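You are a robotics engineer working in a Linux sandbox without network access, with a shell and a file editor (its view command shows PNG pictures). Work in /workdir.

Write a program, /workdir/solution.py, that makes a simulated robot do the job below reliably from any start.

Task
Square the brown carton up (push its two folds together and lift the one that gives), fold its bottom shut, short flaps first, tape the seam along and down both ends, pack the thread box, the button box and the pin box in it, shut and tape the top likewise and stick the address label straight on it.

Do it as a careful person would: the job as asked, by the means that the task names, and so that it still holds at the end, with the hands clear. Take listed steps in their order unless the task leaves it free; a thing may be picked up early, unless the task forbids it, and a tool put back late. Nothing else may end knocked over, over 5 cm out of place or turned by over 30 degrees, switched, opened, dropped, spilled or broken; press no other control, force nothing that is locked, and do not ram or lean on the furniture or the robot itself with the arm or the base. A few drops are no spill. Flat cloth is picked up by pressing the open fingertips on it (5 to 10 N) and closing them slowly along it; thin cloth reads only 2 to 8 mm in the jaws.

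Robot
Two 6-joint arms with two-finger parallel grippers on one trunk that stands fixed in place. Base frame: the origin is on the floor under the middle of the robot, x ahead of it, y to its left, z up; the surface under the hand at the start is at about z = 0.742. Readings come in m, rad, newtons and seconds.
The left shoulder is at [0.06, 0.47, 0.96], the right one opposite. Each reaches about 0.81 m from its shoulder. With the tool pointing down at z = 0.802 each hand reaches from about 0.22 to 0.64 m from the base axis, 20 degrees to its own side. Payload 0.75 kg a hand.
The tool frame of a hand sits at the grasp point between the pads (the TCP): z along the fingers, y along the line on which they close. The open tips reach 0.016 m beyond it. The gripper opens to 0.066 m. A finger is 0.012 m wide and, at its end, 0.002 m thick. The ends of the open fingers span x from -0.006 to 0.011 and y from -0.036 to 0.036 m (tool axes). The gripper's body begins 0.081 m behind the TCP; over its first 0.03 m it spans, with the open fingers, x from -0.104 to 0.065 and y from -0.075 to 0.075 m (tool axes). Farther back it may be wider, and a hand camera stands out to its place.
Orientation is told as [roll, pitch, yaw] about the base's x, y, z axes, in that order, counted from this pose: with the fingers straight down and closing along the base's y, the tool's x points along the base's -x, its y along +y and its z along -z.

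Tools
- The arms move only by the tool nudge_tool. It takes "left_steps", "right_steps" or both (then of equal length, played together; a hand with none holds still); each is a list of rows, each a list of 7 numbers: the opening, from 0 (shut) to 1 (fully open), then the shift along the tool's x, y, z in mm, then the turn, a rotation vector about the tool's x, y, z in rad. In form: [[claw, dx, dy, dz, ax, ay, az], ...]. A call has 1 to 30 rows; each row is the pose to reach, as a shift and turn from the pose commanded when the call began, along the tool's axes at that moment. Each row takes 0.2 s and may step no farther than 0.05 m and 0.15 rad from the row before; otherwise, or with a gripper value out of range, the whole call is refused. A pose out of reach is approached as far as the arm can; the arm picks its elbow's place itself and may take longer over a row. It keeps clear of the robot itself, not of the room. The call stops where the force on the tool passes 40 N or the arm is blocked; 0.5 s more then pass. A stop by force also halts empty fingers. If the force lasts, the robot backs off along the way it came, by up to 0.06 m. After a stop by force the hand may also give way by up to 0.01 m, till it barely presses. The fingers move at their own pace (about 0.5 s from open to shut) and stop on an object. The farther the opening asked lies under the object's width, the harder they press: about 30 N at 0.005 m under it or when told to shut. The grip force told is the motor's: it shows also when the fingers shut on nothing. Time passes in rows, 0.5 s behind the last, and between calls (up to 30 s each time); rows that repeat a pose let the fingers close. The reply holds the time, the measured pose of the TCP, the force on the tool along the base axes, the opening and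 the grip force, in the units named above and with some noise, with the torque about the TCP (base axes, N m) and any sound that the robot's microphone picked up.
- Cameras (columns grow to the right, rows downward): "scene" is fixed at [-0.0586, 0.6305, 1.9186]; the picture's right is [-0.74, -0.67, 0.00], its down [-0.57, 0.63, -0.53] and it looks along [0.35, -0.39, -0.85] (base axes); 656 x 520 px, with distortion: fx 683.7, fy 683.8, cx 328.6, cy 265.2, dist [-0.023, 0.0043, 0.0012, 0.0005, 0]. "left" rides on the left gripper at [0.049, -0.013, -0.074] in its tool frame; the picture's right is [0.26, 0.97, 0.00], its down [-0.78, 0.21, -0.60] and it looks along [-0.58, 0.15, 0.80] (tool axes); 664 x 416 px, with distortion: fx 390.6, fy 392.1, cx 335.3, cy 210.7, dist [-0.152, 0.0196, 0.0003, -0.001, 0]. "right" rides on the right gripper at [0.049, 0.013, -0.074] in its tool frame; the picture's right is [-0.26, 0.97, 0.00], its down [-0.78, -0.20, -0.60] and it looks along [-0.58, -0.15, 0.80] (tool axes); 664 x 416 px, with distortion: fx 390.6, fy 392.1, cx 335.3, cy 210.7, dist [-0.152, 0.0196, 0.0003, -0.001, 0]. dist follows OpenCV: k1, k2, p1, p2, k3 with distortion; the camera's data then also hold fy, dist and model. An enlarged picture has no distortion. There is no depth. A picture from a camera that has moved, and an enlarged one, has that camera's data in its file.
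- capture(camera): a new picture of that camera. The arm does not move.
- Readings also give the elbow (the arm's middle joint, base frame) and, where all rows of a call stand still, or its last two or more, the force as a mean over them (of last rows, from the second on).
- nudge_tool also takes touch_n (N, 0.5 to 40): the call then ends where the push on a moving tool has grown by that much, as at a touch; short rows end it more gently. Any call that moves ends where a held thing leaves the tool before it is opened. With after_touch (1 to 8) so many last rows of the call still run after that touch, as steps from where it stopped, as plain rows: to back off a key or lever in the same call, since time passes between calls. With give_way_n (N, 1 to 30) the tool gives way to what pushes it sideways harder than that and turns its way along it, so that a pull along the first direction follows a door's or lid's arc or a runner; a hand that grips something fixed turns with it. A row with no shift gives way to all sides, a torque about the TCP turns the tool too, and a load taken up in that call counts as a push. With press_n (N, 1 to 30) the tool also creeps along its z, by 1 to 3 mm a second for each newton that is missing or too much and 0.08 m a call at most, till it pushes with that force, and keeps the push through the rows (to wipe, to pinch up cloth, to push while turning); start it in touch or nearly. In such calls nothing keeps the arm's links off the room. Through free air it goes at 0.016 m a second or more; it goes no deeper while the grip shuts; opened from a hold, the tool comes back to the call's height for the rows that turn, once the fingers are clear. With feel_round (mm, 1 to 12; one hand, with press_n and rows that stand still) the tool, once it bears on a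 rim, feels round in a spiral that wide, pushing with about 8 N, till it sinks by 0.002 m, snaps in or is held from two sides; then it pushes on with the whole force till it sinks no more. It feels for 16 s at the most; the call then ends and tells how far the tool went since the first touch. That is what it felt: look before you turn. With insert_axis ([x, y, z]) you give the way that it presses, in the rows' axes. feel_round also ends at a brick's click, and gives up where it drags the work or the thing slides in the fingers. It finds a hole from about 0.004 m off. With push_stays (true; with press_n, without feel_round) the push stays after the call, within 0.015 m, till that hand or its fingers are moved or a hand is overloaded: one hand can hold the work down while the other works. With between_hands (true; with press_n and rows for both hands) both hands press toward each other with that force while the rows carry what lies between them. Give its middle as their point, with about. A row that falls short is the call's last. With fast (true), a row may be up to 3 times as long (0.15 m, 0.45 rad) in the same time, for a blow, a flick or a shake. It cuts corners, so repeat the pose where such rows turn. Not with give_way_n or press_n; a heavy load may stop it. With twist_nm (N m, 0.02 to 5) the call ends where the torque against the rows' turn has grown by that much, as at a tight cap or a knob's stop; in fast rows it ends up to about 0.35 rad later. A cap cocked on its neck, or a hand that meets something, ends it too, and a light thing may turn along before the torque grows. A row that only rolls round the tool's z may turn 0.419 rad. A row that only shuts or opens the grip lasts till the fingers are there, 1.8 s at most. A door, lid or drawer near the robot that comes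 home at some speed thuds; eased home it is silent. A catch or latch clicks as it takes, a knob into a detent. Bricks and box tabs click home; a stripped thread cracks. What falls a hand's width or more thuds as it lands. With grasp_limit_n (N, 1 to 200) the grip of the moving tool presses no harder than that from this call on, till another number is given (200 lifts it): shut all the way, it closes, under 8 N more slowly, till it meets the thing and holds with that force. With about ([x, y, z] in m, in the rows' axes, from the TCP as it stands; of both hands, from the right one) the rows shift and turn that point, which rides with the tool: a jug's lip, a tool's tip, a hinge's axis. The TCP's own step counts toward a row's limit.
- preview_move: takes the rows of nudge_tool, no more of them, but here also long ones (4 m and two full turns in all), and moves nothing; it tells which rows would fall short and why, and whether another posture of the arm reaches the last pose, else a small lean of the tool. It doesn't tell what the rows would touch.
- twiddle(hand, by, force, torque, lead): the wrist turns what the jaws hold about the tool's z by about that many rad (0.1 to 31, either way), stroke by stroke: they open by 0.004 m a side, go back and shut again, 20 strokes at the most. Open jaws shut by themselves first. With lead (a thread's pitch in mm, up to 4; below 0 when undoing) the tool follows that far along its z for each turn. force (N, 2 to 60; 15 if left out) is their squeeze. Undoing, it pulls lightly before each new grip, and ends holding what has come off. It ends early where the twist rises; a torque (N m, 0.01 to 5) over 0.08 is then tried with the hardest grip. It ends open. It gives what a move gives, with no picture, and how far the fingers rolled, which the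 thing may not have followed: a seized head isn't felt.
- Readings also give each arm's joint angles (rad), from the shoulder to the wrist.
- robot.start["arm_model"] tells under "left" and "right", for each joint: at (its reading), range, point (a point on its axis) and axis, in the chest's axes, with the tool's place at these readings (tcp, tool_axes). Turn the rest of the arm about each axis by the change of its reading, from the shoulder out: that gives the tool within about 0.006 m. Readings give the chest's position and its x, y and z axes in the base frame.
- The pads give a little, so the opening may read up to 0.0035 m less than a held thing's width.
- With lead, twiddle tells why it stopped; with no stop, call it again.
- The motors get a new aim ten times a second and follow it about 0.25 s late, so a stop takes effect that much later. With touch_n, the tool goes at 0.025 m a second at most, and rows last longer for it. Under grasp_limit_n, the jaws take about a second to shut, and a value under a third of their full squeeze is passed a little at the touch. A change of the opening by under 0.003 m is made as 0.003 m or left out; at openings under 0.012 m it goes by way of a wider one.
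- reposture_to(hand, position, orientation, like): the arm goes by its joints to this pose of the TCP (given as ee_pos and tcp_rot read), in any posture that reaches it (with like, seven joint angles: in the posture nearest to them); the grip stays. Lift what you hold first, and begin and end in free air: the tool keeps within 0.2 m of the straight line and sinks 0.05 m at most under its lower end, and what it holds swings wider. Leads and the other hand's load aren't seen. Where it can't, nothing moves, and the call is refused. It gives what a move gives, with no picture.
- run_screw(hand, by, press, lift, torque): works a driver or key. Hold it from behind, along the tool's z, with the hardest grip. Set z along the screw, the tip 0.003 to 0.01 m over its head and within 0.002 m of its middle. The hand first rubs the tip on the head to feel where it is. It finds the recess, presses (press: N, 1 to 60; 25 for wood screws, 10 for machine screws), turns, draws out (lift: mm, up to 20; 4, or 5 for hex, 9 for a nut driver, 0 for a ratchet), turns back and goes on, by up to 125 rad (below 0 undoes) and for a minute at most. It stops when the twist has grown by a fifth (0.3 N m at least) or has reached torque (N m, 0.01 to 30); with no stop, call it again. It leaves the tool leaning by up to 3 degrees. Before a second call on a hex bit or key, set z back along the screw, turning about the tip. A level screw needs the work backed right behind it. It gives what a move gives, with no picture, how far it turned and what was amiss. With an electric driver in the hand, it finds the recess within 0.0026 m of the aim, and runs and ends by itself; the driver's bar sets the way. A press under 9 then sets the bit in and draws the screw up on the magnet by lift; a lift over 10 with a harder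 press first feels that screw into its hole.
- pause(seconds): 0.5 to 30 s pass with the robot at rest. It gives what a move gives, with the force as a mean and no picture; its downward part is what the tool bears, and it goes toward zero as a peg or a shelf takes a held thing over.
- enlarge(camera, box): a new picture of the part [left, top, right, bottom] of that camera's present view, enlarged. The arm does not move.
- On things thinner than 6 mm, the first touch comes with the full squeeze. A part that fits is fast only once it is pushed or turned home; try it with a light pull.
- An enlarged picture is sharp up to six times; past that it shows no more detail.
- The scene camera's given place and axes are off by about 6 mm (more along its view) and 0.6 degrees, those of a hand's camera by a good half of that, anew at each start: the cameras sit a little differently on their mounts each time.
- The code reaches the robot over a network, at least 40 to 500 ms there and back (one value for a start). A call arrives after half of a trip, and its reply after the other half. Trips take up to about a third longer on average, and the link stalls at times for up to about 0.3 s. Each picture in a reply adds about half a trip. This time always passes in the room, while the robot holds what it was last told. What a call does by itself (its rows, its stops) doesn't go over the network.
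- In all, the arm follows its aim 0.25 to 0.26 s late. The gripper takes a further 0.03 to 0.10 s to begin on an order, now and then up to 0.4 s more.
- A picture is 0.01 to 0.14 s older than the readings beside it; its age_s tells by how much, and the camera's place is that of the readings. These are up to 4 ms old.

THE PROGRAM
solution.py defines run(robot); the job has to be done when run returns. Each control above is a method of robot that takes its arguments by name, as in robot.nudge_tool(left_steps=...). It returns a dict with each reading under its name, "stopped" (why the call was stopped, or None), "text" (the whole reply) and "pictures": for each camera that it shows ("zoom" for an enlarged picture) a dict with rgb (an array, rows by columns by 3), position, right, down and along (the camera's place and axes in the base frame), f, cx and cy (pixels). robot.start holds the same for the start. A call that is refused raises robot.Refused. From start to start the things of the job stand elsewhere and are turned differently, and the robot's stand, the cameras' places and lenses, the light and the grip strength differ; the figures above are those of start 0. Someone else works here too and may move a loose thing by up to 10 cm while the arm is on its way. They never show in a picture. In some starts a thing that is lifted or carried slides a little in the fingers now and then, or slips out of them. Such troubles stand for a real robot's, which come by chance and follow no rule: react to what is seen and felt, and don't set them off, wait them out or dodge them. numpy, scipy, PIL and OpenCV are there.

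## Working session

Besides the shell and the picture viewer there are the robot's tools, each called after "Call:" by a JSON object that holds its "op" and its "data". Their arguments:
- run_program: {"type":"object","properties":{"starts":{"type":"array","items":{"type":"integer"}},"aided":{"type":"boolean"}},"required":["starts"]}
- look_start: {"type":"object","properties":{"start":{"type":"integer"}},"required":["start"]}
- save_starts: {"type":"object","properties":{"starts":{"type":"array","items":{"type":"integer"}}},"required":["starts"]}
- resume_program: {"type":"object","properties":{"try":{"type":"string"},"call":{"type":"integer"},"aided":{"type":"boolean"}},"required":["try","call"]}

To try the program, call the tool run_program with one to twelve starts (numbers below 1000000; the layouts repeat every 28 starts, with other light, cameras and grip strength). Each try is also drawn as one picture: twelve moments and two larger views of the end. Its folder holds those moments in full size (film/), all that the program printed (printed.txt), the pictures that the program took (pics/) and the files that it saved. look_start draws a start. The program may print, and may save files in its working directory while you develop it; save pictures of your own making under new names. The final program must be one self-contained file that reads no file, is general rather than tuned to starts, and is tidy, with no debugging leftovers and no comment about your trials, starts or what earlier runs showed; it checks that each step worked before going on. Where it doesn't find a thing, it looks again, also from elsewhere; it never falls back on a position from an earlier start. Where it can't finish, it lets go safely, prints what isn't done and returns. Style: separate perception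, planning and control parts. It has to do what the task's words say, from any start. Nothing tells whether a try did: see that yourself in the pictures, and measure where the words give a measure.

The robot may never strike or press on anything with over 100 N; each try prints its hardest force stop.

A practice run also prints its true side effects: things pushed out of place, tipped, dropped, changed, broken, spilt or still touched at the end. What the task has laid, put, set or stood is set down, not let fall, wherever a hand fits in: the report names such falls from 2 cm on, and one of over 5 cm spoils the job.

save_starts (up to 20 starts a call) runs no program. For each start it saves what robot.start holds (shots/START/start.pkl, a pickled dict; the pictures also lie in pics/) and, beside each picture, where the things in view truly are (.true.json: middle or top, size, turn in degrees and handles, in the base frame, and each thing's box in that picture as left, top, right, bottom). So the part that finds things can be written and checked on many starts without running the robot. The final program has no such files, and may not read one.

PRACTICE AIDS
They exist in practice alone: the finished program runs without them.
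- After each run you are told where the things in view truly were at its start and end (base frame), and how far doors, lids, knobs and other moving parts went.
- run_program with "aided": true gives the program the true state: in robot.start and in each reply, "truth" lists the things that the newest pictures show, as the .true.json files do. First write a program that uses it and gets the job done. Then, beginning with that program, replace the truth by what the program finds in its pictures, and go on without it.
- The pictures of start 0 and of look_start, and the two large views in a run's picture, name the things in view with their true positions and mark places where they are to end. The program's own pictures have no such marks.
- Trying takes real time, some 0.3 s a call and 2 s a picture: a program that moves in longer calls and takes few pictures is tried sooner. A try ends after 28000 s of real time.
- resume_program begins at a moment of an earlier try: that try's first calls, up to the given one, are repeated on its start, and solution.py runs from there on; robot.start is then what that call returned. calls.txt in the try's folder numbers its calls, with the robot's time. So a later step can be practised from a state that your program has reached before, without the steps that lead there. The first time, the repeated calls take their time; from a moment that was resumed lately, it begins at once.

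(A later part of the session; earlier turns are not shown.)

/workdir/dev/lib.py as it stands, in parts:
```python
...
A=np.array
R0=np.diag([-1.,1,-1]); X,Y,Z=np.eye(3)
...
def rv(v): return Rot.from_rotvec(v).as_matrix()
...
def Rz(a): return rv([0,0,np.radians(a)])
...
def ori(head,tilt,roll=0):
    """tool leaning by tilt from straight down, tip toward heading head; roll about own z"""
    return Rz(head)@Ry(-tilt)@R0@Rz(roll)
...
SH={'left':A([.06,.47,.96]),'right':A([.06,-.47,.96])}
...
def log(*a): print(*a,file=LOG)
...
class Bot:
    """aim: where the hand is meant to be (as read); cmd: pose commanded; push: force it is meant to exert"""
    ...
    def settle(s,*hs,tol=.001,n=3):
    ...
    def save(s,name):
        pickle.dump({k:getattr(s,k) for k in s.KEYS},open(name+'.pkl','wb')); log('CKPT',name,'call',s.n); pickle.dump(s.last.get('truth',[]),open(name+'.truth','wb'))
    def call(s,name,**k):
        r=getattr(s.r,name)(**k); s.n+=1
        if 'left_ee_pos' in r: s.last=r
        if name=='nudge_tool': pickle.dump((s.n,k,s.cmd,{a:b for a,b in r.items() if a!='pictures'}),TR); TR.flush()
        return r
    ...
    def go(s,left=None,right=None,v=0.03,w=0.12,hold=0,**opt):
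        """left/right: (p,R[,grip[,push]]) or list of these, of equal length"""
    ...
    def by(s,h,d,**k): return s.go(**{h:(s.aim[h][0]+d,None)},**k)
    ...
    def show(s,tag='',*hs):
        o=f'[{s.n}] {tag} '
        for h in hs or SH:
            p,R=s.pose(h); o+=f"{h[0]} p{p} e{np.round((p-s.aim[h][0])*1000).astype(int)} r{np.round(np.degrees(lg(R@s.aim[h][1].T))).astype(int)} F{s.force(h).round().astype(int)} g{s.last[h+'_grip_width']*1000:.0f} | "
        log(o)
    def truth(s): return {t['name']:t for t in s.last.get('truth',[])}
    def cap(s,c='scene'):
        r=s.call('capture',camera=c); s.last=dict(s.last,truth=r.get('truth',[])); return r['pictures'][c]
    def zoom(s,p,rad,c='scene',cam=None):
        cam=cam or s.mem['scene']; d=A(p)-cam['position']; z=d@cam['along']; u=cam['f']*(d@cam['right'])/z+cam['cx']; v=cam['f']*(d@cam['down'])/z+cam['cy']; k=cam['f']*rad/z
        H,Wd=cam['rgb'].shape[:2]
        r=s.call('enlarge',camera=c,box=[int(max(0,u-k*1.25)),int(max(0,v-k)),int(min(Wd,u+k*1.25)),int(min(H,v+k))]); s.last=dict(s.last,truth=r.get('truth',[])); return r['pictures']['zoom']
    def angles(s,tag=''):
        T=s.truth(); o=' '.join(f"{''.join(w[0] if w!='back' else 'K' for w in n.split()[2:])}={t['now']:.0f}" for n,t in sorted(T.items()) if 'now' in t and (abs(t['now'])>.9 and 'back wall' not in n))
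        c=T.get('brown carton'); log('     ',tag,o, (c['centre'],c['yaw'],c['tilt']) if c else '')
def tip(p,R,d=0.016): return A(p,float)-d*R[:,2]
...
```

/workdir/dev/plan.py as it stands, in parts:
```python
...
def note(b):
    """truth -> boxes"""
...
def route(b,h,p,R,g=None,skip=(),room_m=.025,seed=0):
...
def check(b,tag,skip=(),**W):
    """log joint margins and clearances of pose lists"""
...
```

View /workdir/view/a.png

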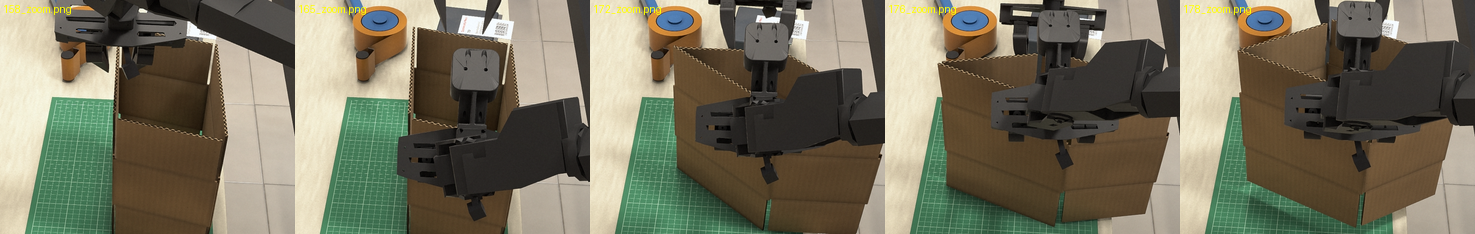

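```bash
cd /workdir
cat > solution.py <<'EOF'
import sys; sys.path.insert(0,'/workdir/dev')
from plan import *
def run(robot):
    b=Bot(robot,'/workdir/runs/031_start15/stand.pkl')
    def st(tag,pic=True):
        b.zoom(A([.42,.03,.89]),.17) if pic else b.cap(); b.show(tag); b.angles(); note(b)
    b.cap(); note(b)
    T=b.truth(); H={h:A(T[f'brown carton {h} bottom flap']['pivot']) for h in SH}; C=(H['left']+H['right'])/2; log(H)
    SK=[f'brown carton {h} bottom flap' for h in SH]; HD={'left':-88,'right':92}
    def at(h,ang,r,tilt,g=.7,off=.002):
        n=Rz(HD[h])[:,0]; t=np.radians(ang); R=ori(HD[h],tilt,-90 if h=='left' else 90); y=R[:,1]*np.sign(R[:,1]@n)
        return tip(C-.1*n+r*(np.sin(t)*n+np.cos(t)*Z)+off*(-np.cos(t)*n+np.sin(t)*Z),R)+.033*g*y,R,g
    def both(L,**k):
        W={h:[at(h,*a) for a in L] for h in SH}; check(b,str(L[-1]),SK,**W); b.go(**W,**k)
    for h in SH: route(b,h,*at(h,-10,.095,25))
    b.settle('left','right'); both([(-16,.052,25)]); st('ready'); b.save('ready')
    both([(0,.05,25)],v=.01); st('0',0); both([(20,.05,25)],v=.01); st('20',0); both([(45,.05,25)],v=.01)
    st('45'); both([(20,.05,25),(0,.05,25)]); st('back',0)
    both([(20,.05,25),(45,.05,25),(70,.048,25),(90,.045,25,.5)],v=.01)
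    st('90'); both([(60,.05,25),(20,.06,25)]); st('back'); b.save('ninety')
EOF
python3 dev/fake.py 15 2>&1 | tail -3;  grep check /tmp/fake/log.txt
```

```text
dry run ok
   check (-16, 0.052, 25) left margin 1.02 pitch 1.07 [(45, 'left wall'), (52, 'front bottom flap'), (60, 'back bottom flap')]
   check (-16, 0.052, 25) right margin 0.74 pitch 1.16 [(45, 'right wall'), (55, 'back bottom flap'), (56, 'front bottom flap')]
   check (0, 0.05, 25) left margin 0.99 pitch 1.07 [(44, 'left wall'), (49, 'front bottom flap'), (60, 'back bottom flap')]
   check (0, 0.05, 25) right margin 0.7 pitch 1.18 [(44, 'right wall'), (51, 'back bottom flap'), (56, 'front bottom flap')]
   check (20, 0.05, 25) left margin 0.95 pitch 1.06 [(43, 'left wall'), (47, 'front bottom flap'), (58, 'back bottom flap')]
   check (20, 0.05, 25) right margin 0.65 pitch 1.2 [(42, 'right wall'), (49, 'back bottom flap'), (55, 'front bottom flap')]
   check (45, 0.05, 25) left margin 0.91 pitch 1.04 [(31, 'arm'), (41, 'left wall'), (45, 'front bottom flap')]
   check (45, 0.05, 25) right margin 0.59 pitch 1.2 [(31, 'arm'), (40, 'right wall'), (47, 'back bottom flap')]
   check (0, 0.05, 25) left margin 0.95 pitch 1.06 [(43, 'left wall'), (47, 'front bottom flap'), (58, 'back bottom flap')]
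   check (0, 0.05, 25) right margin 0.65 pitch 1.18 [(42, 'right wall'), (49, 'back bottom flap'), (55, 'front bottom flap')]
   check (90, 0.045, 25, 0.5) left margin 0.86 pitch 0.94 [(11, 'arm'), (12, 'front bottom flap'), (22, 'left wall')]
   check (90, 0.045, 25, 0.5) right margin 0.55 pitch 1.1 [(11, 'arm'), (13, 'front bottom flap'), (22, 'right wall')]
   check (20, 0.06, 25) left margin 0.88 pitch 1.01 [(15, 'arm'), (38, 'front bottom flap'), (38, 'left wall')]
   check (20, 0.06, 25) right margin 0.56 pitch 1.19 [(15, 'arm'), (38, 'front bottom flap'), (38, 'right wall')]
```

Call:
{"op": "resume_program", "data": {"try": "031_start15", "call": 135, "aided": true}}

```text
start 15: the program ran to its end; ended at 151 s after 20 calls; force stops 0; side effects: none; picture: runs/032_start15/film.png
truly, at the start (base frame, m): brown carton middle [0.463, 0.07, 0.744], turned -90.0 degrees; thread box middle [0.415, 0.301, 0.757], turned -29.0 degrees; brown carton inside top [0.421, 0.07, 0.815], turned -90.0 degrees; button box middle [0.637, 0.262, 0.756], turned -46.0 degrees; pin box middle [0.379, 0.451, 0.753], turned -121.0 degrees; address label middle [0.354, -0.325, 0.815], turned -98.0 degrees; brown carton back bottom flap middle [0.378, -0.07, 0.753], turned to 0.0 degrees (shut 90.0, open 0.0); brown carton left bottom flap middle [0.383, 0.1, 0.75], turned to 0.0 degrees (shut 90.0, open 0.0); brown carton front bottom flap middle [0.379, 0.07, 0.744], turned to 0.0 degrees (shut 90.0, open 0.0); brown carton back wall middle [0.462, -0.07, 0.753], turned to 178.0 degrees (shut 90.0, open 0.0); brown carton left wall middle [0.463, 0.1, 0.75], turned to 2.0 degrees (shut 90.0, open 0.0); brown carton left top flap middle [0.543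, 0.099, 0.75], turned to 0.0 degrees (shut 90.0, open 0.0); brown carton back top flap middle [0.546, -0.071, 0.753], turned to 0.0 degrees (shut 90.0, open 0.0); brown carton front top flap middle [0.547, 0.069, 0.744], turned to 0.0 degrees (shut 90.0, open 0.0); label feeder middle [0.386, -0.329, 0.777], turned -98.0 degrees
truly, at the end (base frame, m): brown carton middle [0.331, 0.053, 0.861], turned -86.0 degrees; thread box middle [0.413, 0.309, 0.757], turned -27.0 degrees; brown carton inside top [0.402, 0.058, 0.903], turned -86.0 degrees; button box middle [0.637, 0.262, 0.756], turned -46.0 degrees; pin box middle [0.379, 0.451, 0.753], turned -121.0 degrees; brown carton left bottom flap middle [0.396, 0.132, 0.932], turned to 40.7 degrees (shut 90.0, open 0.0); brown carton right bottom flap middle [0.409, -0.025, 0.933], turned to 39.5 degrees (shut 90.0, open 0.0); brown carton back bottom flap middle [0.475, 0.054, 0.945], turned to -1.5 degrees (shut 90.0, open 0.0); brown carton front bottom flap middle [0.33, 0.053, 0.945], turned to -1.5 degrees (shut 90.0, open 0.0); brown carton left wall middle [0.396, 0.155, 0.861], turned to 86.4 degrees (shut 90.0, open 0.0); brown carton right wall middle [0.409, -0.048, 0.861], turned to 86.4 degrees (shut 90.0, open 0.0); brown carton back wall middle [0.474, 0.054, 0.861], turned to 93.6 degrees (shut 90.0, open 0.0); brown carton left top flap middle [0.396, 0.155, 0.781], turned to 0.0 degrees (shut 90.0, open 0.0); brown carton right top flap middle [0.409, -0.048, 0.781], turned to -0.0 degrees (shut 90.0, open 0.0); brown carton front top flap middle [0.332, 0.053, 0.777], turned to 1.5 degrees (shut 90.0, open 0.0); brown carton back top flap middle [0.475, 0.054, 0.777], turned to -0.6 degrees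 (shut 90.0, open 0.0)
truly, parts that move: brown carton back bottom flap turns from 90 (shut) to 0 (open) degrees: 0 at the start, -3.7 to 0.1 on the way, -1.5 at the end; brown carton left bottom flap turns from 90 (shut) to 0 (open) degrees: 0 at the start, 0 to 81.8 on the way, 40.7 at the end; brown carton front bottom flap turns from 90 (shut) to 0 (open) degrees: 0 at the start, -2.6 to 0 on the way, -1.5 at the end; brown carton back wall turns from 90 (shut) to 0 (open) degrees: 178 at the start, 92.9 to 178 on the way, 93.6 at the end; brown carton left wall turns from 90 (shut) to 0 (open) degrees: 2 at the start, 2 to 87.1 on the way, 86.4 at the end; brown carton left top flap turns from 90 (shut) to 0 (open) degrees: 0 at the start, 0 to 0 on the way, 0 at the end; brown carton back top flap turns from 90 (shut) to 0 (open) degrees: 0 at the start, -0.6 to 2.9 on the way, -0.6 at the end; brown carton front top flap turns from 90 (shut) to 0 (open) degrees: 0 at the start, 0 to 3.9 on the way, 1.5 at the end
```

```bash
cd /workdir && dev/L 230 | grep -v check; dev/V 4 0.55 zoom
```

```text
/workdir/runs/032_start15
{'left': array([0.403, 0.158, 0.905]), 'right': array([ 0.408, -0.045,  0.905])}
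[143] ready l p[0.4039 0.1581 0.9827] e[2 0 4] r[0 0 0] F[0 0 4] g46 | r p[ 0.4125 -0.0449  0.9802] e[3 1 2] r[0 0 0] F[2 0 4] g46 | 
       ftf=2 lw=74 rw=74 ([0.336, 0.073, 0.861], -88.0, 90)
CKPT ready call 143
[145] 0 l p[0.4063 0.1449 0.9806] e[4 1 1] r[0 0 0] F[-7  6 -2] g46 | r p[ 0.4135 -0.035   0.9797] e[ 5 -4  0] r[ 0  0 -1] F[-10 -13  -2] g46 | 
       ftf=2 lbf=4 lw=75 rbf=4 rw=75 ([0.337, 0.071, 0.862], -88.0, 90)
[147] 20 l p[0.4092 0.1321 0.9781] e[6 5 1] r[0 0 1] F[-9 10  2] g46 | r p[ 0.4228 -0.0263  0.9777] e[ 15 -12   1] r[-1  0 -2] F[-10 -16  -3] g47 | 
       Kbf=-1 Ktf=3 ftf=1 lbf=14 lw=78 rbf=17 rw=78 ([0.341, 0.062, 0.861], -87.0, 90)
[149] 45 l p[0.4141 0.116  0.9681] e[10  8  2] r[0 0 1] F[-8 12  2] g46 | r p[ 0.4243 -0.0077  0.9679] e[ 17 -12   2] r[-1 -1 -2] F[-10 -18  -1] g47 | 
       Kbf=-4 Ktf=2 fbf=-3 lbf=35 lw=82 rbf=40 rw=82 ([0.341, 0.056, 0.861], -87.0, 90)
[151] back l p[0.4033 0.1412 0.9823] e[ 1 -3  3] r[0 0 0] F[ 9 -7  0] g46 | r p[ 0.4104 -0.027   0.9787] e[ 2  4 -1] r[0 0 0] F[12 13  2] g46 | 
       Kbf=-1 fbf=-1 ftf=2 lbf=14 lw=83 rbf=17 rw=83 ([0.33, 0.058, 0.861], -87.0, 90)
[153] 90 l p[0.408  0.101  0.9378] e[ 4 -2  9] r[-1 -1  1] F[ 4 -2  9] g32 | r p[0.4116 0.0126 0.9352] e[4 3 7] r[ 1 -1  0] F[12 14  3] g32 | 
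       Kbf=-2 fbf=-2 ftf=4 lbf=82 lw=87 rbf=80 rw=87 ([0.333, 0.051, 0.861], -86.0, 90)
[155] back l p[0.4027 0.126  0.985 ] e[ 0  2 -1] r[0 0 0] F[ 5 -3 -5] g46 | r p[ 0.4085 -0.01    0.9846] e[ 1  1 -2] r[0 0 0] F[11 13  0] g46 | 
       Kbf=-2 fbf=-2 ftf=2 lbf=41 lw=86 rbf=40 rw=86 ([0.331, 0.053, 0.861], -86.0, 90)
CKPT ninety call 155
```

View /workdir/view/a.png

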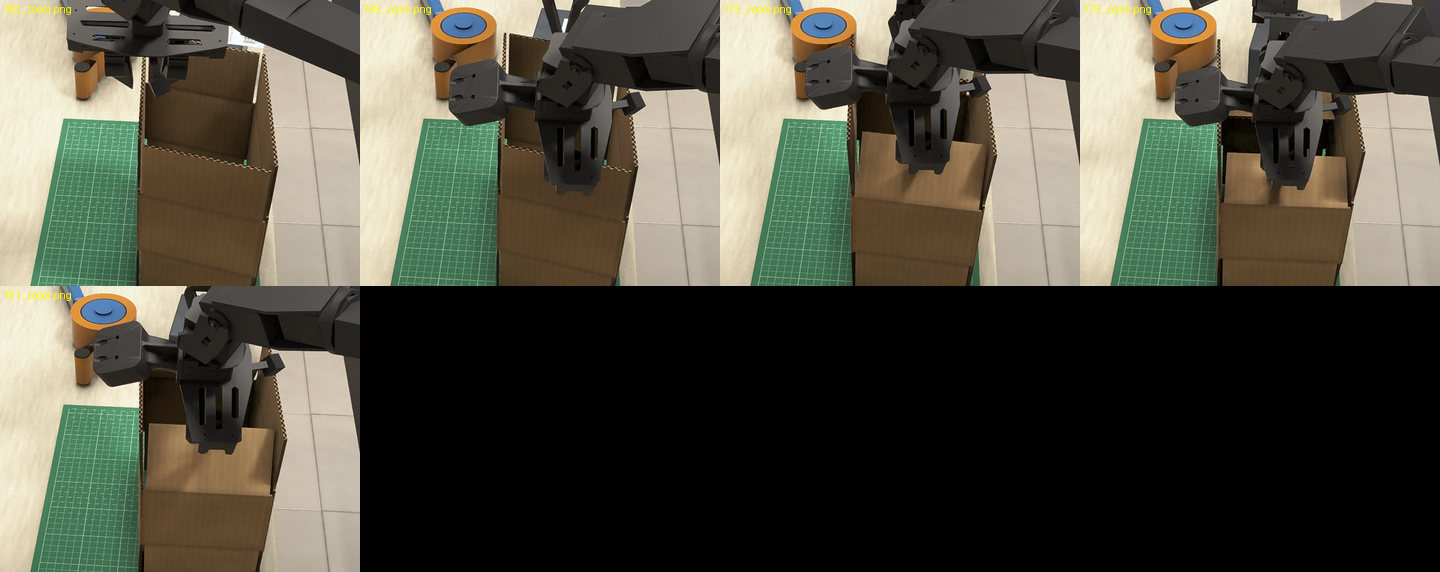

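```bash
cd /workdir
cat >> dev/plan.py <<'EOF'
def carton(b):
    """truth of the standing carton: centre at hinge height of the upper flaps, u, v(=Z x u), which flaps are up"""
    b.cap(); note(b); T=b.truth(); W=[A(T[k]['centre']) for k in ('brown carton','brown carton back wall')]
    C=(W[0]+W[1])/2; u=Rz((T['brown carton']['yaw']+100)%180-100)[:,0]; return C+.048*Z,u,np.cross(Z,u)
def head(n): return np.degrees(np.arctan2(n[1],n[0]))
def padpose(h,H,n,ang,r,tilt,g,lean=0,off=.002,roll=None):
    """outer fingertip on a flap hinged at H, folding toward n"""
    t=np.radians(ang); R=rv(np.radians(lean)*n)@ori(head(n),tilt,roll or (-90 if h=='left' else 90)); y=R[:,1]*np.sign(R[:,1]@n)
    return tip(H+r*(np.sin(t)*n+np.cos(t)*Z)+off*(-np.cos(t)*n+np.sin(t)*Z),R)+.033*g*y,R,g
EOF
cat > solution.py <<'EOF'
import sys; sys.path.insert(0,'/workdir/dev')
from plan import *
def run(robot):
    b=Bot(robot,'/workdir/runs/032_start15/ninety.pkl')
    def st(tag,pic=True):
        b.zoom(A([.42,.0,.89]),.17) if pic else b.cap(); b.show(tag); b.angles(); note(b)
    b.go(left=(b.aim['left'][0]+[0,.02,.04],None),right=(b.aim['right'][0]+[0,-.02,.04],None))
    C,u,v=carton(b); route(b,'right',A([.35,-.25,1.]),R0)
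    R=ori(head(u),25,0); G=tip(C+.0717*v+.035*Z,R)
    route(b,'left',G-.06*R[:,2],R,.4); b.settle('left'); b.go(left=(G,R)); b.go(left=(G,R,0),hold=3)
    D=Rz(-15-head(u)); C2=A([.42,0,C[2]]); G2=C2+D@(G-C)
    b.go(left=[(G+.02*Z,R),(G2+.02*Z,D@R)]); b.settle('left'); b.go(left=(G2+.002*Z,None),v=.01); b.go(left=(None,None,.4),hold=3); b.by('left',-.07*(D@R)[:,2])
    C,u,v=carton(b); st('turned'); b.save('turned')
    N={'left':-v,'right':v}
    def at(h,ang,r,tilt,g=.7): return padpose(h,C-.0717*N[h],N[h],ang,r,tilt,g)
    SK=[f'brown carton {h} bottom flap' for h in ('front','back')]
    def both(L,**k):
        W={h:[at(h,*a) for a in L] for h in SH}; check(b,str(L[-1]),SK,**W); b.go(**W,**k)
    for h in SH: route(b,h,*at(h,-10,.095,30))
    b.settle('left','right'); both([(-14,.052,30)]); st('ready',0); b.save('ready')
    both([(0,.05,30),(20,.05,30)],v=.01); st('20'); both([(45,.05,35,.5)],v=.01)
    st('45'); both([(70,.048,42,.3)],v=.01); st('70'); both([(90,.045,42,.1)],v=.01); st('90'); b.save('long')
EOF
python3 dev/fake.py 15 2>&1 | tail -3;  grep check /tmp/fake/log.txt
```

```text
    if q1 is None or (q1<LO).any() or (q1>HI).any(): raise RuntimeError(f'{h} goal unreachable {p} {q1}')
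                                                     ^^^^^^^^^^^^^^^^^^^^^^^^^^^^^^^^^^^^^^^^^^^^^^^^^^^^
RuntimeError: left goal unreachable [0.4805 0.059  1.0276] None
```

```bash
cd /workdir && sed -i 's/R=ori(head(u),25,0)/R=ori(head(u),38,0)/; s/^    N={.left.:-v/    if os.getcwd()=="\/tmp\/fake": C,u,v=C2,D@u,D@v; b.mem["boxes"]={}\n&/' solution.py && python3 dev/fake.py 15 2>&1 | tail -3;  grep check /tmp/fake/log.txt
```

```text
dry run ok
   check (-14, 0.052, 30) left margin 0.68 pitch 1.3 [(83, 'arm'), (214, 'table'), (297, 'stand')]
   check (-14, 0.052, 30) right margin 0.92 pitch 0.9 [(83, 'arm'), (214, 'table'), (256, 'stand')]
   check (20, 0.05, 30) left margin 0.63 pitch 1.3 [(17, 'left bottom flap'), (24, 'arm'), (25, 'right bottom flap')]
   check (20, 0.05, 30) right margin 0.84 pitch 0.91 [(19, 'right bottom flap'), (24, 'arm'), (46, 'right wall')]
   check (45, 0.05, 35, 0.5) left margin 0.62 pitch 1.21 [(8, 'arm'), (10, 'right bottom flap'), (24, 'left bottom flap')]
   check (45, 0.05, 35, 0.5) right margin 0.83 pitch 0.79 [(4, 'right bottom flap'), (8, 'arm'), (34, 'right wall')]
   check (70, 0.048, 42, 0.3) left margin 0.62 pitch 1.11 [(5, 'left bottom flap'), (12, 'right bottom flap'), (13, 'arm')]
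   check (70, 0.048, 42, 0.3) right margin 0.83 pitch 0.6 [(-6, 'right bottom flap'), (13, 'arm'), (20, 'right wall')]
   check (90, 0.045, 42, 0.1) left margin 0.6 pitch 1.07 [(-5, 'left bottom flap'), (24, 'back wall'), (25, 'left wall')]
   check (90, 0.045, 42, 0.1) right margin 0.81 pitch 0.55 [(-9, 'right bottom flap'), (5, 'right wall'), (32, 'arm')]
```

Call:
{"op": "resume_program", "data": {"try": "032_start15", "call": 155, "aided": true}}

```text
start 15: the program ran to its end; ended at 190 s after 30 calls; force stops 0; side effects: pc carton back bottom is still touched; pc carton front bottom is still touched; picture: runs/033_start15/film.png
truly, at the start (base frame, m): brown carton middle [0.463, 0.07, 0.744], turned -90.0 degrees; thread box middle [0.415, 0.301, 0.757], turned -29.0 degrees; brown carton inside top [0.421, 0.07, 0.815], turned -90.0 degrees; button box middle [0.637, 0.262, 0.756], turned -46.0 degrees; pin box middle [0.379, 0.451, 0.753], turned -121.0 degrees; address label middle [0.354, -0.325, 0.815], turned -98.0 degrees; brown carton back bottom flap middle [0.378, -0.07, 0.753], turned to 0.0 degrees (shut 90.0, open 0.0); brown carton left bottom flap middle [0.383, 0.1, 0.75], turned to 0.0 degrees (shut 90.0, open 0.0); brown carton front bottom flap middle [0.379, 0.07, 0.744], turned to 0.0 degrees (shut 90.0, open 0.0); brown carton back wall middle [0.462, -0.07, 0.753], turned to 178.0 degrees (shut 90.0, open 0.0); brown carton left wall middle [0.463, 0.1, 0.75], turned to 2.0 degrees (shut 90.0, open 0.0); brown carton left top flap middle [0.543, 0.099, 0.75], turned to 0.0 degrees (shut 90.0, open 0.0); brown carton back top flap middle [0.546, -0.071, 0.753], turned to 0.0 degrees (shut 90.0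, open 0.0); brown carton front top flap middle [0.547, 0.069, 0.744], turned to 0.0 degrees (shut 90.0, open 0.0); label feeder middle [0.386, -0.329, 0.777], turned -98.0 degrees
truly, at the end (base frame, m): brown carton middle [0.446, -0.04, 0.861], turned -22.0 degrees; thread box middle [0.413, 0.309, 0.757], turned -27.0 degrees; brown carton inside top [0.473, 0.027, 0.903], turned -22.0 degrees; button box middle [0.637, 0.262, 0.756], turned -46.0 degrees; pin box middle [0.379, 0.451, 0.753], turned -121.0 degrees; address label middle [0.354, -0.325, 0.815], turned -98.0 degrees; brown carton back bottom flap middle [0.51, 0.106, 0.941], turned to -25.5 degrees (shut 90.0, open 0.0); brown carton front bottom flap middle [0.444, -0.044, 0.944], turned to -7.5 degrees (shut 90.0, open 0.0); brown carton back wall middle [0.505, 0.092, 0.861], turned to 91.9 degrees (shut 90.0, open 0.0); brown carton left bottom flap middle [0.402, 0.055, 0.932], turned to 40.6 degrees (shut 90.0, open 0.0); brown carton right bottom flap middle [0.549, -0.003, 0.933], turned to 39.4 degrees (shut 90.0, open 0.0); brown carton right wall middle [0.57, -0.013, 0.861], turned to 88.1 degrees (shut 90.0, open 0.0); brown carton left wall middle [0.381, 0.065, 0.861], turned to 88.1 degrees (shut 90.0, open 0.0); brown carton back top flap middle [0.504, 0.091, 0.777], turned to 0.6 degrees (shut 90.0, open 0.0); brown carton front top flap middle [0.445, -0.041, 0.777], turned to -3.3 degrees (shut 90.0, open 0.0); brown carton right top flap middle [0.569, -0.013, 0.781], turned to -0.0 degrees (shut 90.0, open 0.0)
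truly, parts that move: brown carton back bottom flap turns from 90 (shut) to 0 (open) degrees: 0 at the start, -26.9 to 3.6 on the way, -25.5 at the end; brown carton left bottom flap turns from 90 (shut) to 0 (open) degrees: 0 at the start, 0 to 81.8 on the way, 40.6 at the end; brown carton front bottom flap turns from 90 (shut) to 0 (open) degrees: 0 at the start, -7.5 to 3.6 on the way, -7.5 at the end; brown carton back wall turns from 90 (shut) to 0 (open) degrees: 178 at the start, 90.1 to 178 on the way, 91.9 at the end; brown carton left wall turns from 90 (shut) to 0 (open) degrees: 2 at the start, 2 to 89.9 on the way, 88.1 at the end; brown carton left top flap turns from 90 (shut) to 0 (open) degrees: 0 at the start, 0 to 0 on the way, 0 at the end; brown carton back top flap turns from 90 (shut) to 0 (open) degrees: 0 at the start, -0.6 to 10.4 on the way, 0.6 at the end; brown carton front top flap turns from 90 (shut) to 0 (open) degrees: 0 at the start, -3.3 to 1.7 on the way, -3.3 at the end
```

```bash
cd /workdir && dev/L 230 | grep -v check; dev/V 4 0.55 zoom
```

```text
/workdir/runs/033_start15
[170] turned l p[0.3866 0.082  1.0165] e[-1 -1  3] r[0 0 0] F[  7 -10   0] g26 | r p[ 0.3506 -0.2512  1.0028] e[ 1 -1  3] r[0 0 0] F[ 5  3 -1] g46 | 
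       Kbf=-1 fbf=-1 lbf=40 lw=85 rbf=39 rw=85 ([0.397, -0.072, 0.861], -17.0, 90)
CKPT turned call 170
[177] ready l p[0.4472 0.0665 0.991 ] e[2 1 7] r[-1 -1  0] F[-1  1  3] g46 | r p[ 0.404  -0.0777  0.9866] e[ 2 -1  2] r[0 0 0] F[1 1 4] g46 | 
       Kbf=-1 fbf=-1 lbf=40 lw=85 rbf=39 rw=85 ([0.397, -0.072, 0.861], -17.0, 90)
CKPT ready call 177
[179] 20 l p[0.4568 0.0557 0.9876] e[20 19  6] r[ 0 -1  2] F[-12  18   0] g47 | r p[ 0.4171 -0.0592  0.9831] e[  6 -11   1] r[-1  0 -1] F[-11 -16   3] g47 | 
       Kbf=4 fbf=4 lbf=41 lw=90 rbf=40 rw=90 ([0.406, -0.067, 0.861], -24.0, 90)
[181] 45 l p[0.483  0.0733 0.9712] e[49 47  3] r[ 1 -3  5] F[13 10 13] g34 | r p[ 0.4251 -0.0504  0.9765] e[ 11 -13   8] r[ 0  0 -1] F[ -6 -14  16] g34 | 
       Kbf=4 Ktf=10 fbf=4 lbf=41 lw=90 rbf=40 rw=90 ([0.416, -0.052, 0.861], -26.0, 90)
   ! 182 ['stopped in row 3 (left hand): the arm was blocked; the commanded pose is now the measured one']
[183] 70 l p[0.5012 0.0918 0.9693] e[0 0 0] r[0 0 0] F[-2  3  1] g19 | r p[ 0.4366 -0.052   0.9711] e[0 0 0] r[0 0 0] F[-3 -4  0] g21 | 
       Kbf=-4 Ktf=6 fbf=4 lbf=41 lw=90 rbf=39 rw=90 ([0.435, -0.051, 0.865], -22.0, 92)
   ! 184 ['stopped in row 10 (left hand): the arm was blocked; the commanded pose is now the measured one']
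[185] 90 l p[0.5235 0.1184 0.9662] e[0 0 0] r[0 0 0] F[0 3 2] g6 | r p[ 0.4417 -0.0536  0.9698] e[0 0 0] r[0 0 0] F[-1 -2  4] g14 | 
       Kbf=-26 fbf=-8 ftf=-3 lbf=41 lw=88 rbf=39 rw=88 ([0.446, -0.04, 0.861], -22.0, 90)
CKPT long call 185
```

View /workdir/view/a.png

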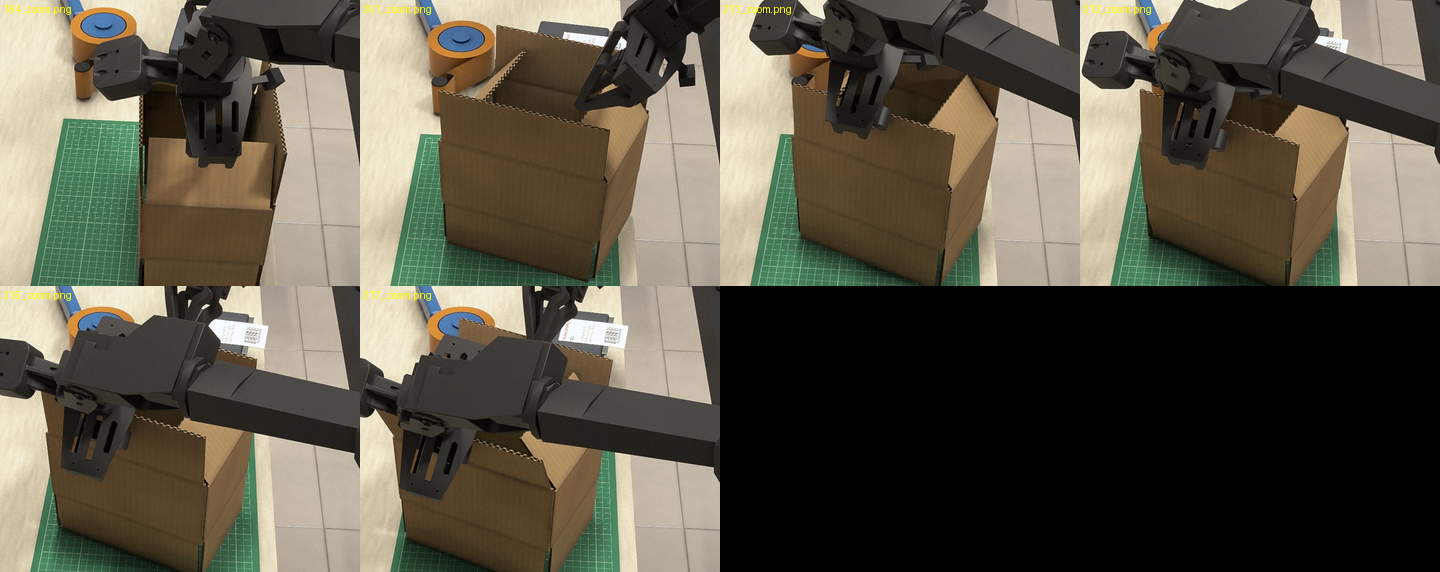

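```bash
cd /workdir
cat > solution.py <<'EOF'
import sys; sys.path.insert(0,'/workdir/dev')
from plan import *
def run(robot):
    b=Bot(robot,'/workdir/runs/032_start15/ninety.pkl')
    def st(tag,pic=True):
        b.zoom(A([.42,.05,.89]),.17) if pic else b.cap(); b.show(tag); b.angles(); note(b)
    C,u,v=carton(b); N={'left':u,'right':-u}
    def at(h,ang,r,tilt,g=0): return padpose(h,C-.1*N[h]-.004*Z+.012*v,N[h],ang,r,tilt,g)
    SK=[f'brown carton {h} bottom flap' for h in SH]
    def both(L,**k):
        W={h:[at(h,*a) for a in L] for h in SH}; check(b,str(L[-1]),SK,**W); b.go(**W,**k)
    both([(20,.065,25)]); both([(45,.05,25),(70,.045,25),(90,.04,25),(115,.038,22)],v=.01); st('115',0)
    both([(80,.04,25),(45,.05,25)]); st('back',0)
    both([(70,.045,25),(90,.04,25),(115,.038,22)],v=.01); b.call('pause',seconds=20); st('115 held',0)
    both([(80,.04,25),(45,.05,25)]); st('back',0)
    both([(70,.045,25),(90,.04,25),(115,.038,22),(140,.036,15)],v=.01); st('140')
    both([(110,.036,20),(80,.04,25),(55,.05,25)]); st('back',0); b.save('m140')
    both([(70,.045,25),(90,.04,25),(115,.038,22),(140,.036,12),(175,.034,0)],v=.01); st('175')
    both([(140,.036,12),(110,.036,20),(80,.04,25),(55,.05,25)]); st('back'); b.call('pause',seconds=20); st('later',0); b.save('m175')
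EOF
python3 dev/fake.py 15 2>&1 | tail -3;  grep check /tmp/fake/log.txt | tail -8
```

```text
dry run ok
   check (140, 0.036, 15) left margin 0.81 pitch 0.9 [(-4, 'left wall'), (-1, 'back bottom flap'), (13, 'front bottom flap')]
   check (140, 0.036, 15) right margin 0.51 pitch 1.09 [(-5, 'back bottom flap'), (-2, 'right wall'), (15, 'front bottom flap')]
   check (55, 0.05, 25) left margin 0.84 pitch 0.92 [(9, 'back bottom flap'), (9, 'left wall'), (15, 'front bottom flap')]
   check (55, 0.05, 25) right margin 0.54 pitch 1.11 [(7, 'back bottom flap'), (10, 'right wall'), (16, 'front bottom flap')]
   check (175, 0.034, 0) left margin 0.73 pitch 0.9 [(-15, 'left wall'), (-8, 'back bottom flap'), (13, 'front bottom flap')]
   check (175, 0.034, 0) right margin 0.38 pitch 1.09 [(-13, 'right wall'), (-8, 'back bottom flap'), (14, 'front bottom flap')]
   check (55, 0.05, 25) left margin 0.79 pitch 0.92 [(-2, 'back bottom flap'), (-2, 'left wall'), (13, 'front bottom flap')]
   check (55, 0.05, 25) right margin 0.47 pitch 1.11 [(-3, 'back bottom flap'), (0, 'right wall'), (15, 'front bottom flap')]
```

Call:
{"op": "resume_program", "data": {"try": "032_start15", "call": 155, "aided": true}}

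```text
start 15: the program ran to its end; ended at 209 s after 21 calls; force stops 0; side effects: none; picture: runs/034_start15/film.png
truly, at the start (base frame, m): brown carton middle [0.463, 0.07, 0.744], turned -90.0 degrees; thread box middle [0.415, 0.301, 0.757], turned -29.0 degrees; brown carton inside top [0.421, 0.07, 0.815], turned -90.0 degrees; button box middle [0.637, 0.262, 0.756], turned -46.0 degrees; pin box middle [0.379, 0.451, 0.753], turned -121.0 degrees; address label middle [0.354, -0.325, 0.815], turned -98.0 degrees; brown carton back bottom flap middle [0.378, -0.07, 0.753], turned to 0.0 degrees (shut 90.0, open 0.0); brown carton left bottom flap middle [0.383, 0.1, 0.75], turned to 0.0 degrees (shut 90.0, open 0.0); brown carton front bottom flap middle [0.379, 0.07, 0.744], turned to 0.0 degrees (shut 90.0, open 0.0); brown carton back wall middle [0.462, -0.07, 0.753], turned to 178.0 degrees (shut 90.0, open 0.0); brown carton left wall middle [0.463, 0.1, 0.75], turned to 2.0 degrees (shut 90.0, open 0.0); brown carton left top flap middle [0.543, 0.099, 0.75], turned to 0.0 degrees (shut 90.0, open 0.0); brown carton back top flap middle [0.546, -0.071, 0.753], turned to 0.0 degrees (shut 90.0, open 0.0); brown carton front top flap middle [0.547, 0.069, 0.744], turned to 0.0 degrees (shut 90.0, open 0.0); label feeder middle [0.386, -0.329, 0.777], turned -98.0 degrees
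truly, at the end (base frame, m): brown carton middle [0.331, 0.056, 0.861], turned -85.0 degrees; thread box middle [0.413, 0.309, 0.757], turned -27.0 degrees; brown carton inside top [0.402, 0.061, 0.903], turned -85.0 degrees; button box middle [0.637, 0.262, 0.756], turned -46.0 degrees; pin box middle [0.379, 0.451, 0.753], turned -121.0 degrees; address label middle [0.354, -0.325, 0.815], turned -98.0 degrees; brown carton left bottom flap middle [0.395, 0.125, 0.913], turned to 76.9 degrees (shut 90.0, open 0.0); brown carton right bottom flap middle [0.409, -0.009, 0.914], turned to 75.7 degrees (shut 90.0, open 0.0); brown carton back bottom flap middle [0.475, 0.061, 0.945], turned to -1.4 degrees (shut 90.0, open 0.0); brown carton front bottom flap middle [0.33, 0.056, 0.945], turned to -1.5 degrees (shut 90.0, open 0.0); brown carton left wall middle [0.394, 0.16, 0.861], turned to 87.2 degrees (shut 90.0, open 0.0); brown carton right wall middle [0.41, -0.043, 0.861], turned to 87.2 degrees (shut 90.0, open 0.0); brown carton back wall middle [0.474, 0.061, 0.861], turned to 92.8 degrees (shut 90.0, open 0.0); brown carton left top flap middle [0.394, 0.16, 0.781], turned to 0.0 degrees (shut 90.0, open 0.0); brown carton right top flap middle [0.41, -0.043, 0.781], turned to -0.0 degrees (shut 90.0, open 0.0); brown carton back top flap middle [0.473, 0.06, 0.777], turned to 1.2 degrees (shut 90.0, open 0.0)
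truly, parts that move: brown carton back bottom flap turns from 90 (shut) to 0 (open) degrees: 0 at the start, -1.5 to 0 on the way, -1.4 at the end; brown carton left bottom flap turns from 90 (shut) to 0 (open) degrees: 0 at the start, 0 to 148.7 on the way, 76.9 at the end; brown carton front bottom flap turns from 90 (shut) to 0 (open) degrees: 0 at the start, -1.5 to 0 on the way, -1.5 at the end; brown carton back wall turns from 90 (shut) to 0 (open) degrees: 178 at the start, 92.7 to 178 on the way, 92.8 at the end; brown carton left wall turns from 90 (shut) to 0 (open) degrees: 2 at the start, 2 to 87.3 on the way, 87.2 at the end; brown carton left top flap turns from 90 (shut) to 0 (open) degrees: 0 at the start, 0 to 0 on the way, 0 at the end; brown carton back top flap turns from 90 (shut) to 0 (open) degrees: 0 at the start, -0.8 to 1.2 on the way, 1.2 at the end; brown carton front top flap turns from 90 (shut) to 0 (open) degrees: 0 at the start, 0 to 2.3 on the way, 2.3 at the end
```

```bash
cd /workdir && dev/L 230 | grep -v check
```

```text
/workdir/runs/034_start15
[159] 115 l p[0.4107 0.1195 0.9115] e[ 1 -5  6] r[-1  0  0] F[ 3 -4  7] g0 | r p[ 0.4191 -0.009   0.9146] e[0 7 9] r[ 1 -1  0] F[-3 -2  5] g0 | 
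       Kbf=-2 fbf=-2 lbf=106 lw=87 rbf=94 rw=87 ([0.33, 0.052, 0.861], -87.0, 90)
[161] back l p[0.4123 0.1285 0.9551] e[ 3  2 -1] r[0 0 0] F[ 0 -1 -6] g0 | r p[ 0.4232 -0.0188  0.9535] e[ 4  0 -3] r[0 0 0] F[ 3  2 -5] g0 | 
       Kbf=-2 fbf=-2 ftf=1 lbf=53 lw=86 rbf=48 rw=86 ([0.332, 0.054, 0.861], -86.0, 90)
[164] 115 held l p[0.4113 0.1226 0.9062] e[ 2 -2  1] r[-1  0  0] F[0 0 4] g0 | r p[ 0.4199 -0.0098  0.9118] e[0 6 6] r[ 1 -1  0] F[-3 -3  3] g0 | 
       Kbf=-2 fbf=-2 lbf=112 lw=87 rbf=98 rw=87 ([0.331, 0.054, 0.861], -86.0, 90)
[166] back l p[0.4091 0.128  0.9558] e[0 1 0] r[0 0 0] F[ 0 -1 -6] g0 | r p[ 0.4214 -0.0174  0.9538] e[ 2  1 -2] r[0 0 0] F[ 2  2 -6] g0 | 
       Kbf=-2 fbf=-2 lbf=67 lw=87 rbf=58 rw=87 ([0.33, 0.056, 0.861], -86.0, 90)
[168] 140 l p[0.4092 0.1284 0.9001] e[ 0 -5  6] r[-1  0  0] F[-8  4  1] g0 | r p[ 0.4187 -0.0163  0.9014] e[-1  9  7] r[1 0 0] F[-10  -7   0] g0 | 
       Kbf=-2 fbf=-2 lbf=124 lw=87 rbf=116 rw=87 ([0.33, 0.055, 0.861], -86.0, 90)
[170] back l p[0.4113 0.1214 0.9511] e[1 0 1] r[0 0 0] F[ 0 -1 -7] g0 | r p[ 0.4208 -0.0129  0.9503] e[2 0 0] r[0 0 0] F[ 9  9 -2] g0 | 
       Kbf=-2 fbf=-2 lbf=70 lw=87 rbf=62 rw=87 ([0.331, 0.056, 0.861], -86.0, 90)
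CKPT m140 call 170
[172] 175 l p[0.4047 0.1404 0.8914] e[-3 -9  4] r[-1  0 -1] F[-8  4 -1] g0 | r p[ 0.4152 -0.029   0.8932] e[-6 11  6] r[1 0 1] F[-10  -9  -1] g0 | 
       Kbf=-1 fbf=-2 lbf=149 lw=87 rbf=146 rw=87 ([0.328, 0.055, 0.861], -85.0, 90)
[174] back l p[0.4098 0.1201 0.951 ] e[ 0 -1  1] r[0 0 0] F[ 1 -1 -6] g0 | r p[ 0.4209 -0.0119  0.9483] e[ 2  1 -2] r[-1  0  0] F[ 2  3 -5] g0 | 
       Kbf=-1 Ktf=1 fbf=-2 lbf=77 lw=87 rbf=76 rw=87 ([0.331, 0.056, 0.861], -85.0, 90)
[176] later l p[0.4114 0.1195 0.9575] e[ 2 -2  8] r[ 0 -1  0] F[ 2 -2 -1] g0 | r p[ 0.4218 -0.0116  0.9561] e[3 1 6] r[ 0 -1  0] F[5 5 0] g0 | 
       Kbf=-1 Ktf=1 fbf=-2 lbf=77 lw=87 rbf=76 rw=87 ([0.331, 0.056, 0.861], -85.0, 90)
CKPT m175 call 176
```

```bash
cd /workdir && cat > solution.py <<'EOF'
import sys; sys.path.insert(0,'/workdir/dev')
from plan import *
def run(robot):
    b=Bot(robot,'/workdir/runs/034_start15/m140.pkl')
    def st(tag,pic=False):
        b.zoom(A([.42,.05,.89]),.17) if pic else b.cap(); b.angles(tag); note(b)
    C,u,v=carton(b); N={'left':u,'right':-u}
    def at(h,ang,r,tilt,g=0): return padpose(h,C-.1*N[h]-.004*Z+.012*v+.002*u*0+.004*Y,N[h],ang,r,tilt,g)
    def both(L,**k): b.go(**{h:[at(h,*a) for a in L] for h in SH},**k)
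    for t in (20,30,30):
        both([(70,.045,25),(90,.04,25),(115,.038,22),(145,.038,15)],v=.01); b.call('pause',seconds=t); st(f'held {t}')
        both([(110,.036,20),(80,.04,25),(55,.05,25)]); st('back'); b.save(f'c{b.n}')
    b.call('pause',seconds=30); st('later',1)
EOF
```

```text
(no output)
```

Call:
{"op": "resume_program", "data": {"try": "034_start15", "call": 170, "aided": true}}

```text
start 15: the program ran to its end; ended at 308 s after 18 calls; force stops 0; side effects: none; picture: runs/035_start15/film.png
truly, at the start (base frame, m): brown carton middle [0.463, 0.07, 0.744], turned -90.0 degrees; thread box middle [0.415, 0.301, 0.757], turned -29.0 degrees; brown carton inside top [0.421, 0.07, 0.815], turned -90.0 degrees; button box middle [0.637, 0.262, 0.756], turned -46.0 degrees; pin box middle [0.379, 0.451, 0.753], turned -121.0 degrees; address label middle [0.354, -0.325, 0.815], turned -98.0 degrees; brown carton back bottom flap middle [0.378, -0.07, 0.753], turned to 0.0 degrees (shut 90.0, open 0.0); brown carton left bottom flap middle [0.383, 0.1, 0.75], turned to 0.0 degrees (shut 90.0, open 0.0); brown carton front bottom flap middle [0.379, 0.07, 0.744], turned to 0.0 degrees (shut 90.0, open 0.0); brown carton back wall middle [0.462, -0.07, 0.753], turned to 178.0 degrees (shut 90.0, open 0.0); brown carton left wall middle [0.463, 0.1, 0.75], turned to 2.0 degrees (shut 90.0, open 0.0); brown carton left top flap middle [0.543, 0.099, 0.75], turned to 0.0 degrees (shut 90.0, open 0.0); brown carton back top flap middle [0.546, -0.071, 0.753], turned to 0.0 degrees (shut 90.0, open 0.0); brown carton front top flap middle [0.547, 0.069, 0.744], turned to 0.0 degrees (shut 90.0, open 0.0); label feeder middle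 [0.386, -0.329, 0.777], turned -98.0 degrees
truly, at the end (base frame, m): brown carton middle [0.331, 0.059, 0.861], turned -86.0 degrees; thread box middle [0.413, 0.309, 0.757], turned -27.0 degrees; brown carton inside top [0.403, 0.065, 0.903], turned -86.0 degrees; button box middle [0.637, 0.262, 0.756], turned -46.0 degrees; pin box middle [0.379, 0.451, 0.753], turned -121.0 degrees; address label middle [0.354, -0.325, 0.815], turned -98.0 degrees; brown carton right bottom flap middle [0.409, -0.006, 0.916], turned to 73.2 degrees (shut 90.0, open 0.0); brown carton left bottom flap middle [0.397, 0.127, 0.906], turned to 88.8 degrees (shut 90.0, open 0.0); brown carton back bottom flap middle [0.476, 0.063, 0.945], turned to -1.4 degrees (shut 90.0, open 0.0); brown carton left wall middle [0.396, 0.163, 0.861], turned to 87.2 degrees (shut 90.0, open 0.0); brown carton front bottom flap middle [0.33, 0.059, 0.945], turned to -1.4 degrees (shut 90.0, open 0.0); brown carton right wall middle [0.41, -0.04, 0.861], turned to 87.2 degrees (shut 90.0, open 0.0); brown carton back wall middle [0.475, 0.063, 0.861], turned to 92.8 degrees (shut 90.0, open 0.0); brown carton left top flap middle [0.396, 0.163, 0.781], turned to 0.0 degrees (shut 90.0, open 0.0); brown carton right top flap middle [0.41, -0.04, 0.781], turned to -0.0 degrees (shut 90.0, open 0.0); brown carton back top flap middle [0.475, 0.063, 0.777], turned to 0.0 degrees (shut 90.0, open 0.0)
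truly, parts that move: brown carton back bottom flap turns from 90 (shut) to 0 (open) degrees: 0 at the start, -1.5 to 0 on the way, -1.4 at the end; brown carton left bottom flap turns from 90 (shut) to 0 (open) degrees: 0 at the start, 0 to 136.2 on the way, 88.8 at the end; brown carton front bottom flap turns from 90 (shut) to 0 (open) degrees: 0 at the start, -1.5 to 0 on the way, -1.4 at the end; brown carton back wall turns from 90 (shut) to 0 (open) degrees: 178 at the start, 92.7 to 178 on the way, 92.8 at the end; brown carton left wall turns from 90 (shut) to 0 (open) degrees: 2 at the start, 2 to 87.3 on the way, 87.2 at the end; brown carton left top flap turns from 90 (shut) to 0 (open) degrees: 0 at the start, 0 to 0 on the way, 0 at the end; brown carton back top flap turns from 90 (shut) to 0 (open) degrees: 0 at the start, -0.8 to 0.5 on the way, 0 at the end; brown carton front top flap turns from 90 (shut) to 0 (open) degrees: 0 at the start, 0 to 2.3 on the way, 1.7 at the end
```

```bash
cd /workdir && dev/L 230 | grep -v check
```

```text
/workdir/runs/035_start15
      held 20 Kbf=-1 fbf=-1 lbf=136 lw=87 rbf=118 rw=87 ([0.331, 0.057, 0.861], -86.0, 90)
      back Kbf=-1 fbf=-1 lbf=82 lw=87 rbf=71 rw=87 ([0.331, 0.058, 0.861], -86.0, 90)
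CKPT c176 call 176
      held 30 Kbf=-1 fbf=-1 lbf=136 lw=87 rbf=120 rw=87 ([0.331, 0.058, 0.861], -86.0, 90)
      back Kbf=-1 fbf=-1 ftf=1 lbf=82 lw=87 rbf=72 rw=87 ([0.332, 0.059, 0.861], -86.0, 90)
CKPT c181 call 181
      held 30 Kbf=-1 fbf=-1 lbf=134 lw=87 rbf=122 rw=87 ([0.331, 0.059, 0.861], -86.0, 90)
      back Kbf=-1 fbf=-1 lbf=89 lw=87 rbf=73 rw=87 ([0.331, 0.059, 0.861], -86.0, 90)
CKPT c186 call 186
      later Kbf=-1 fbf=-1 lbf=89 lw=87 rbf=73 rw=87 ([0.331, 0.059, 0.861], -86.0, 90)
```

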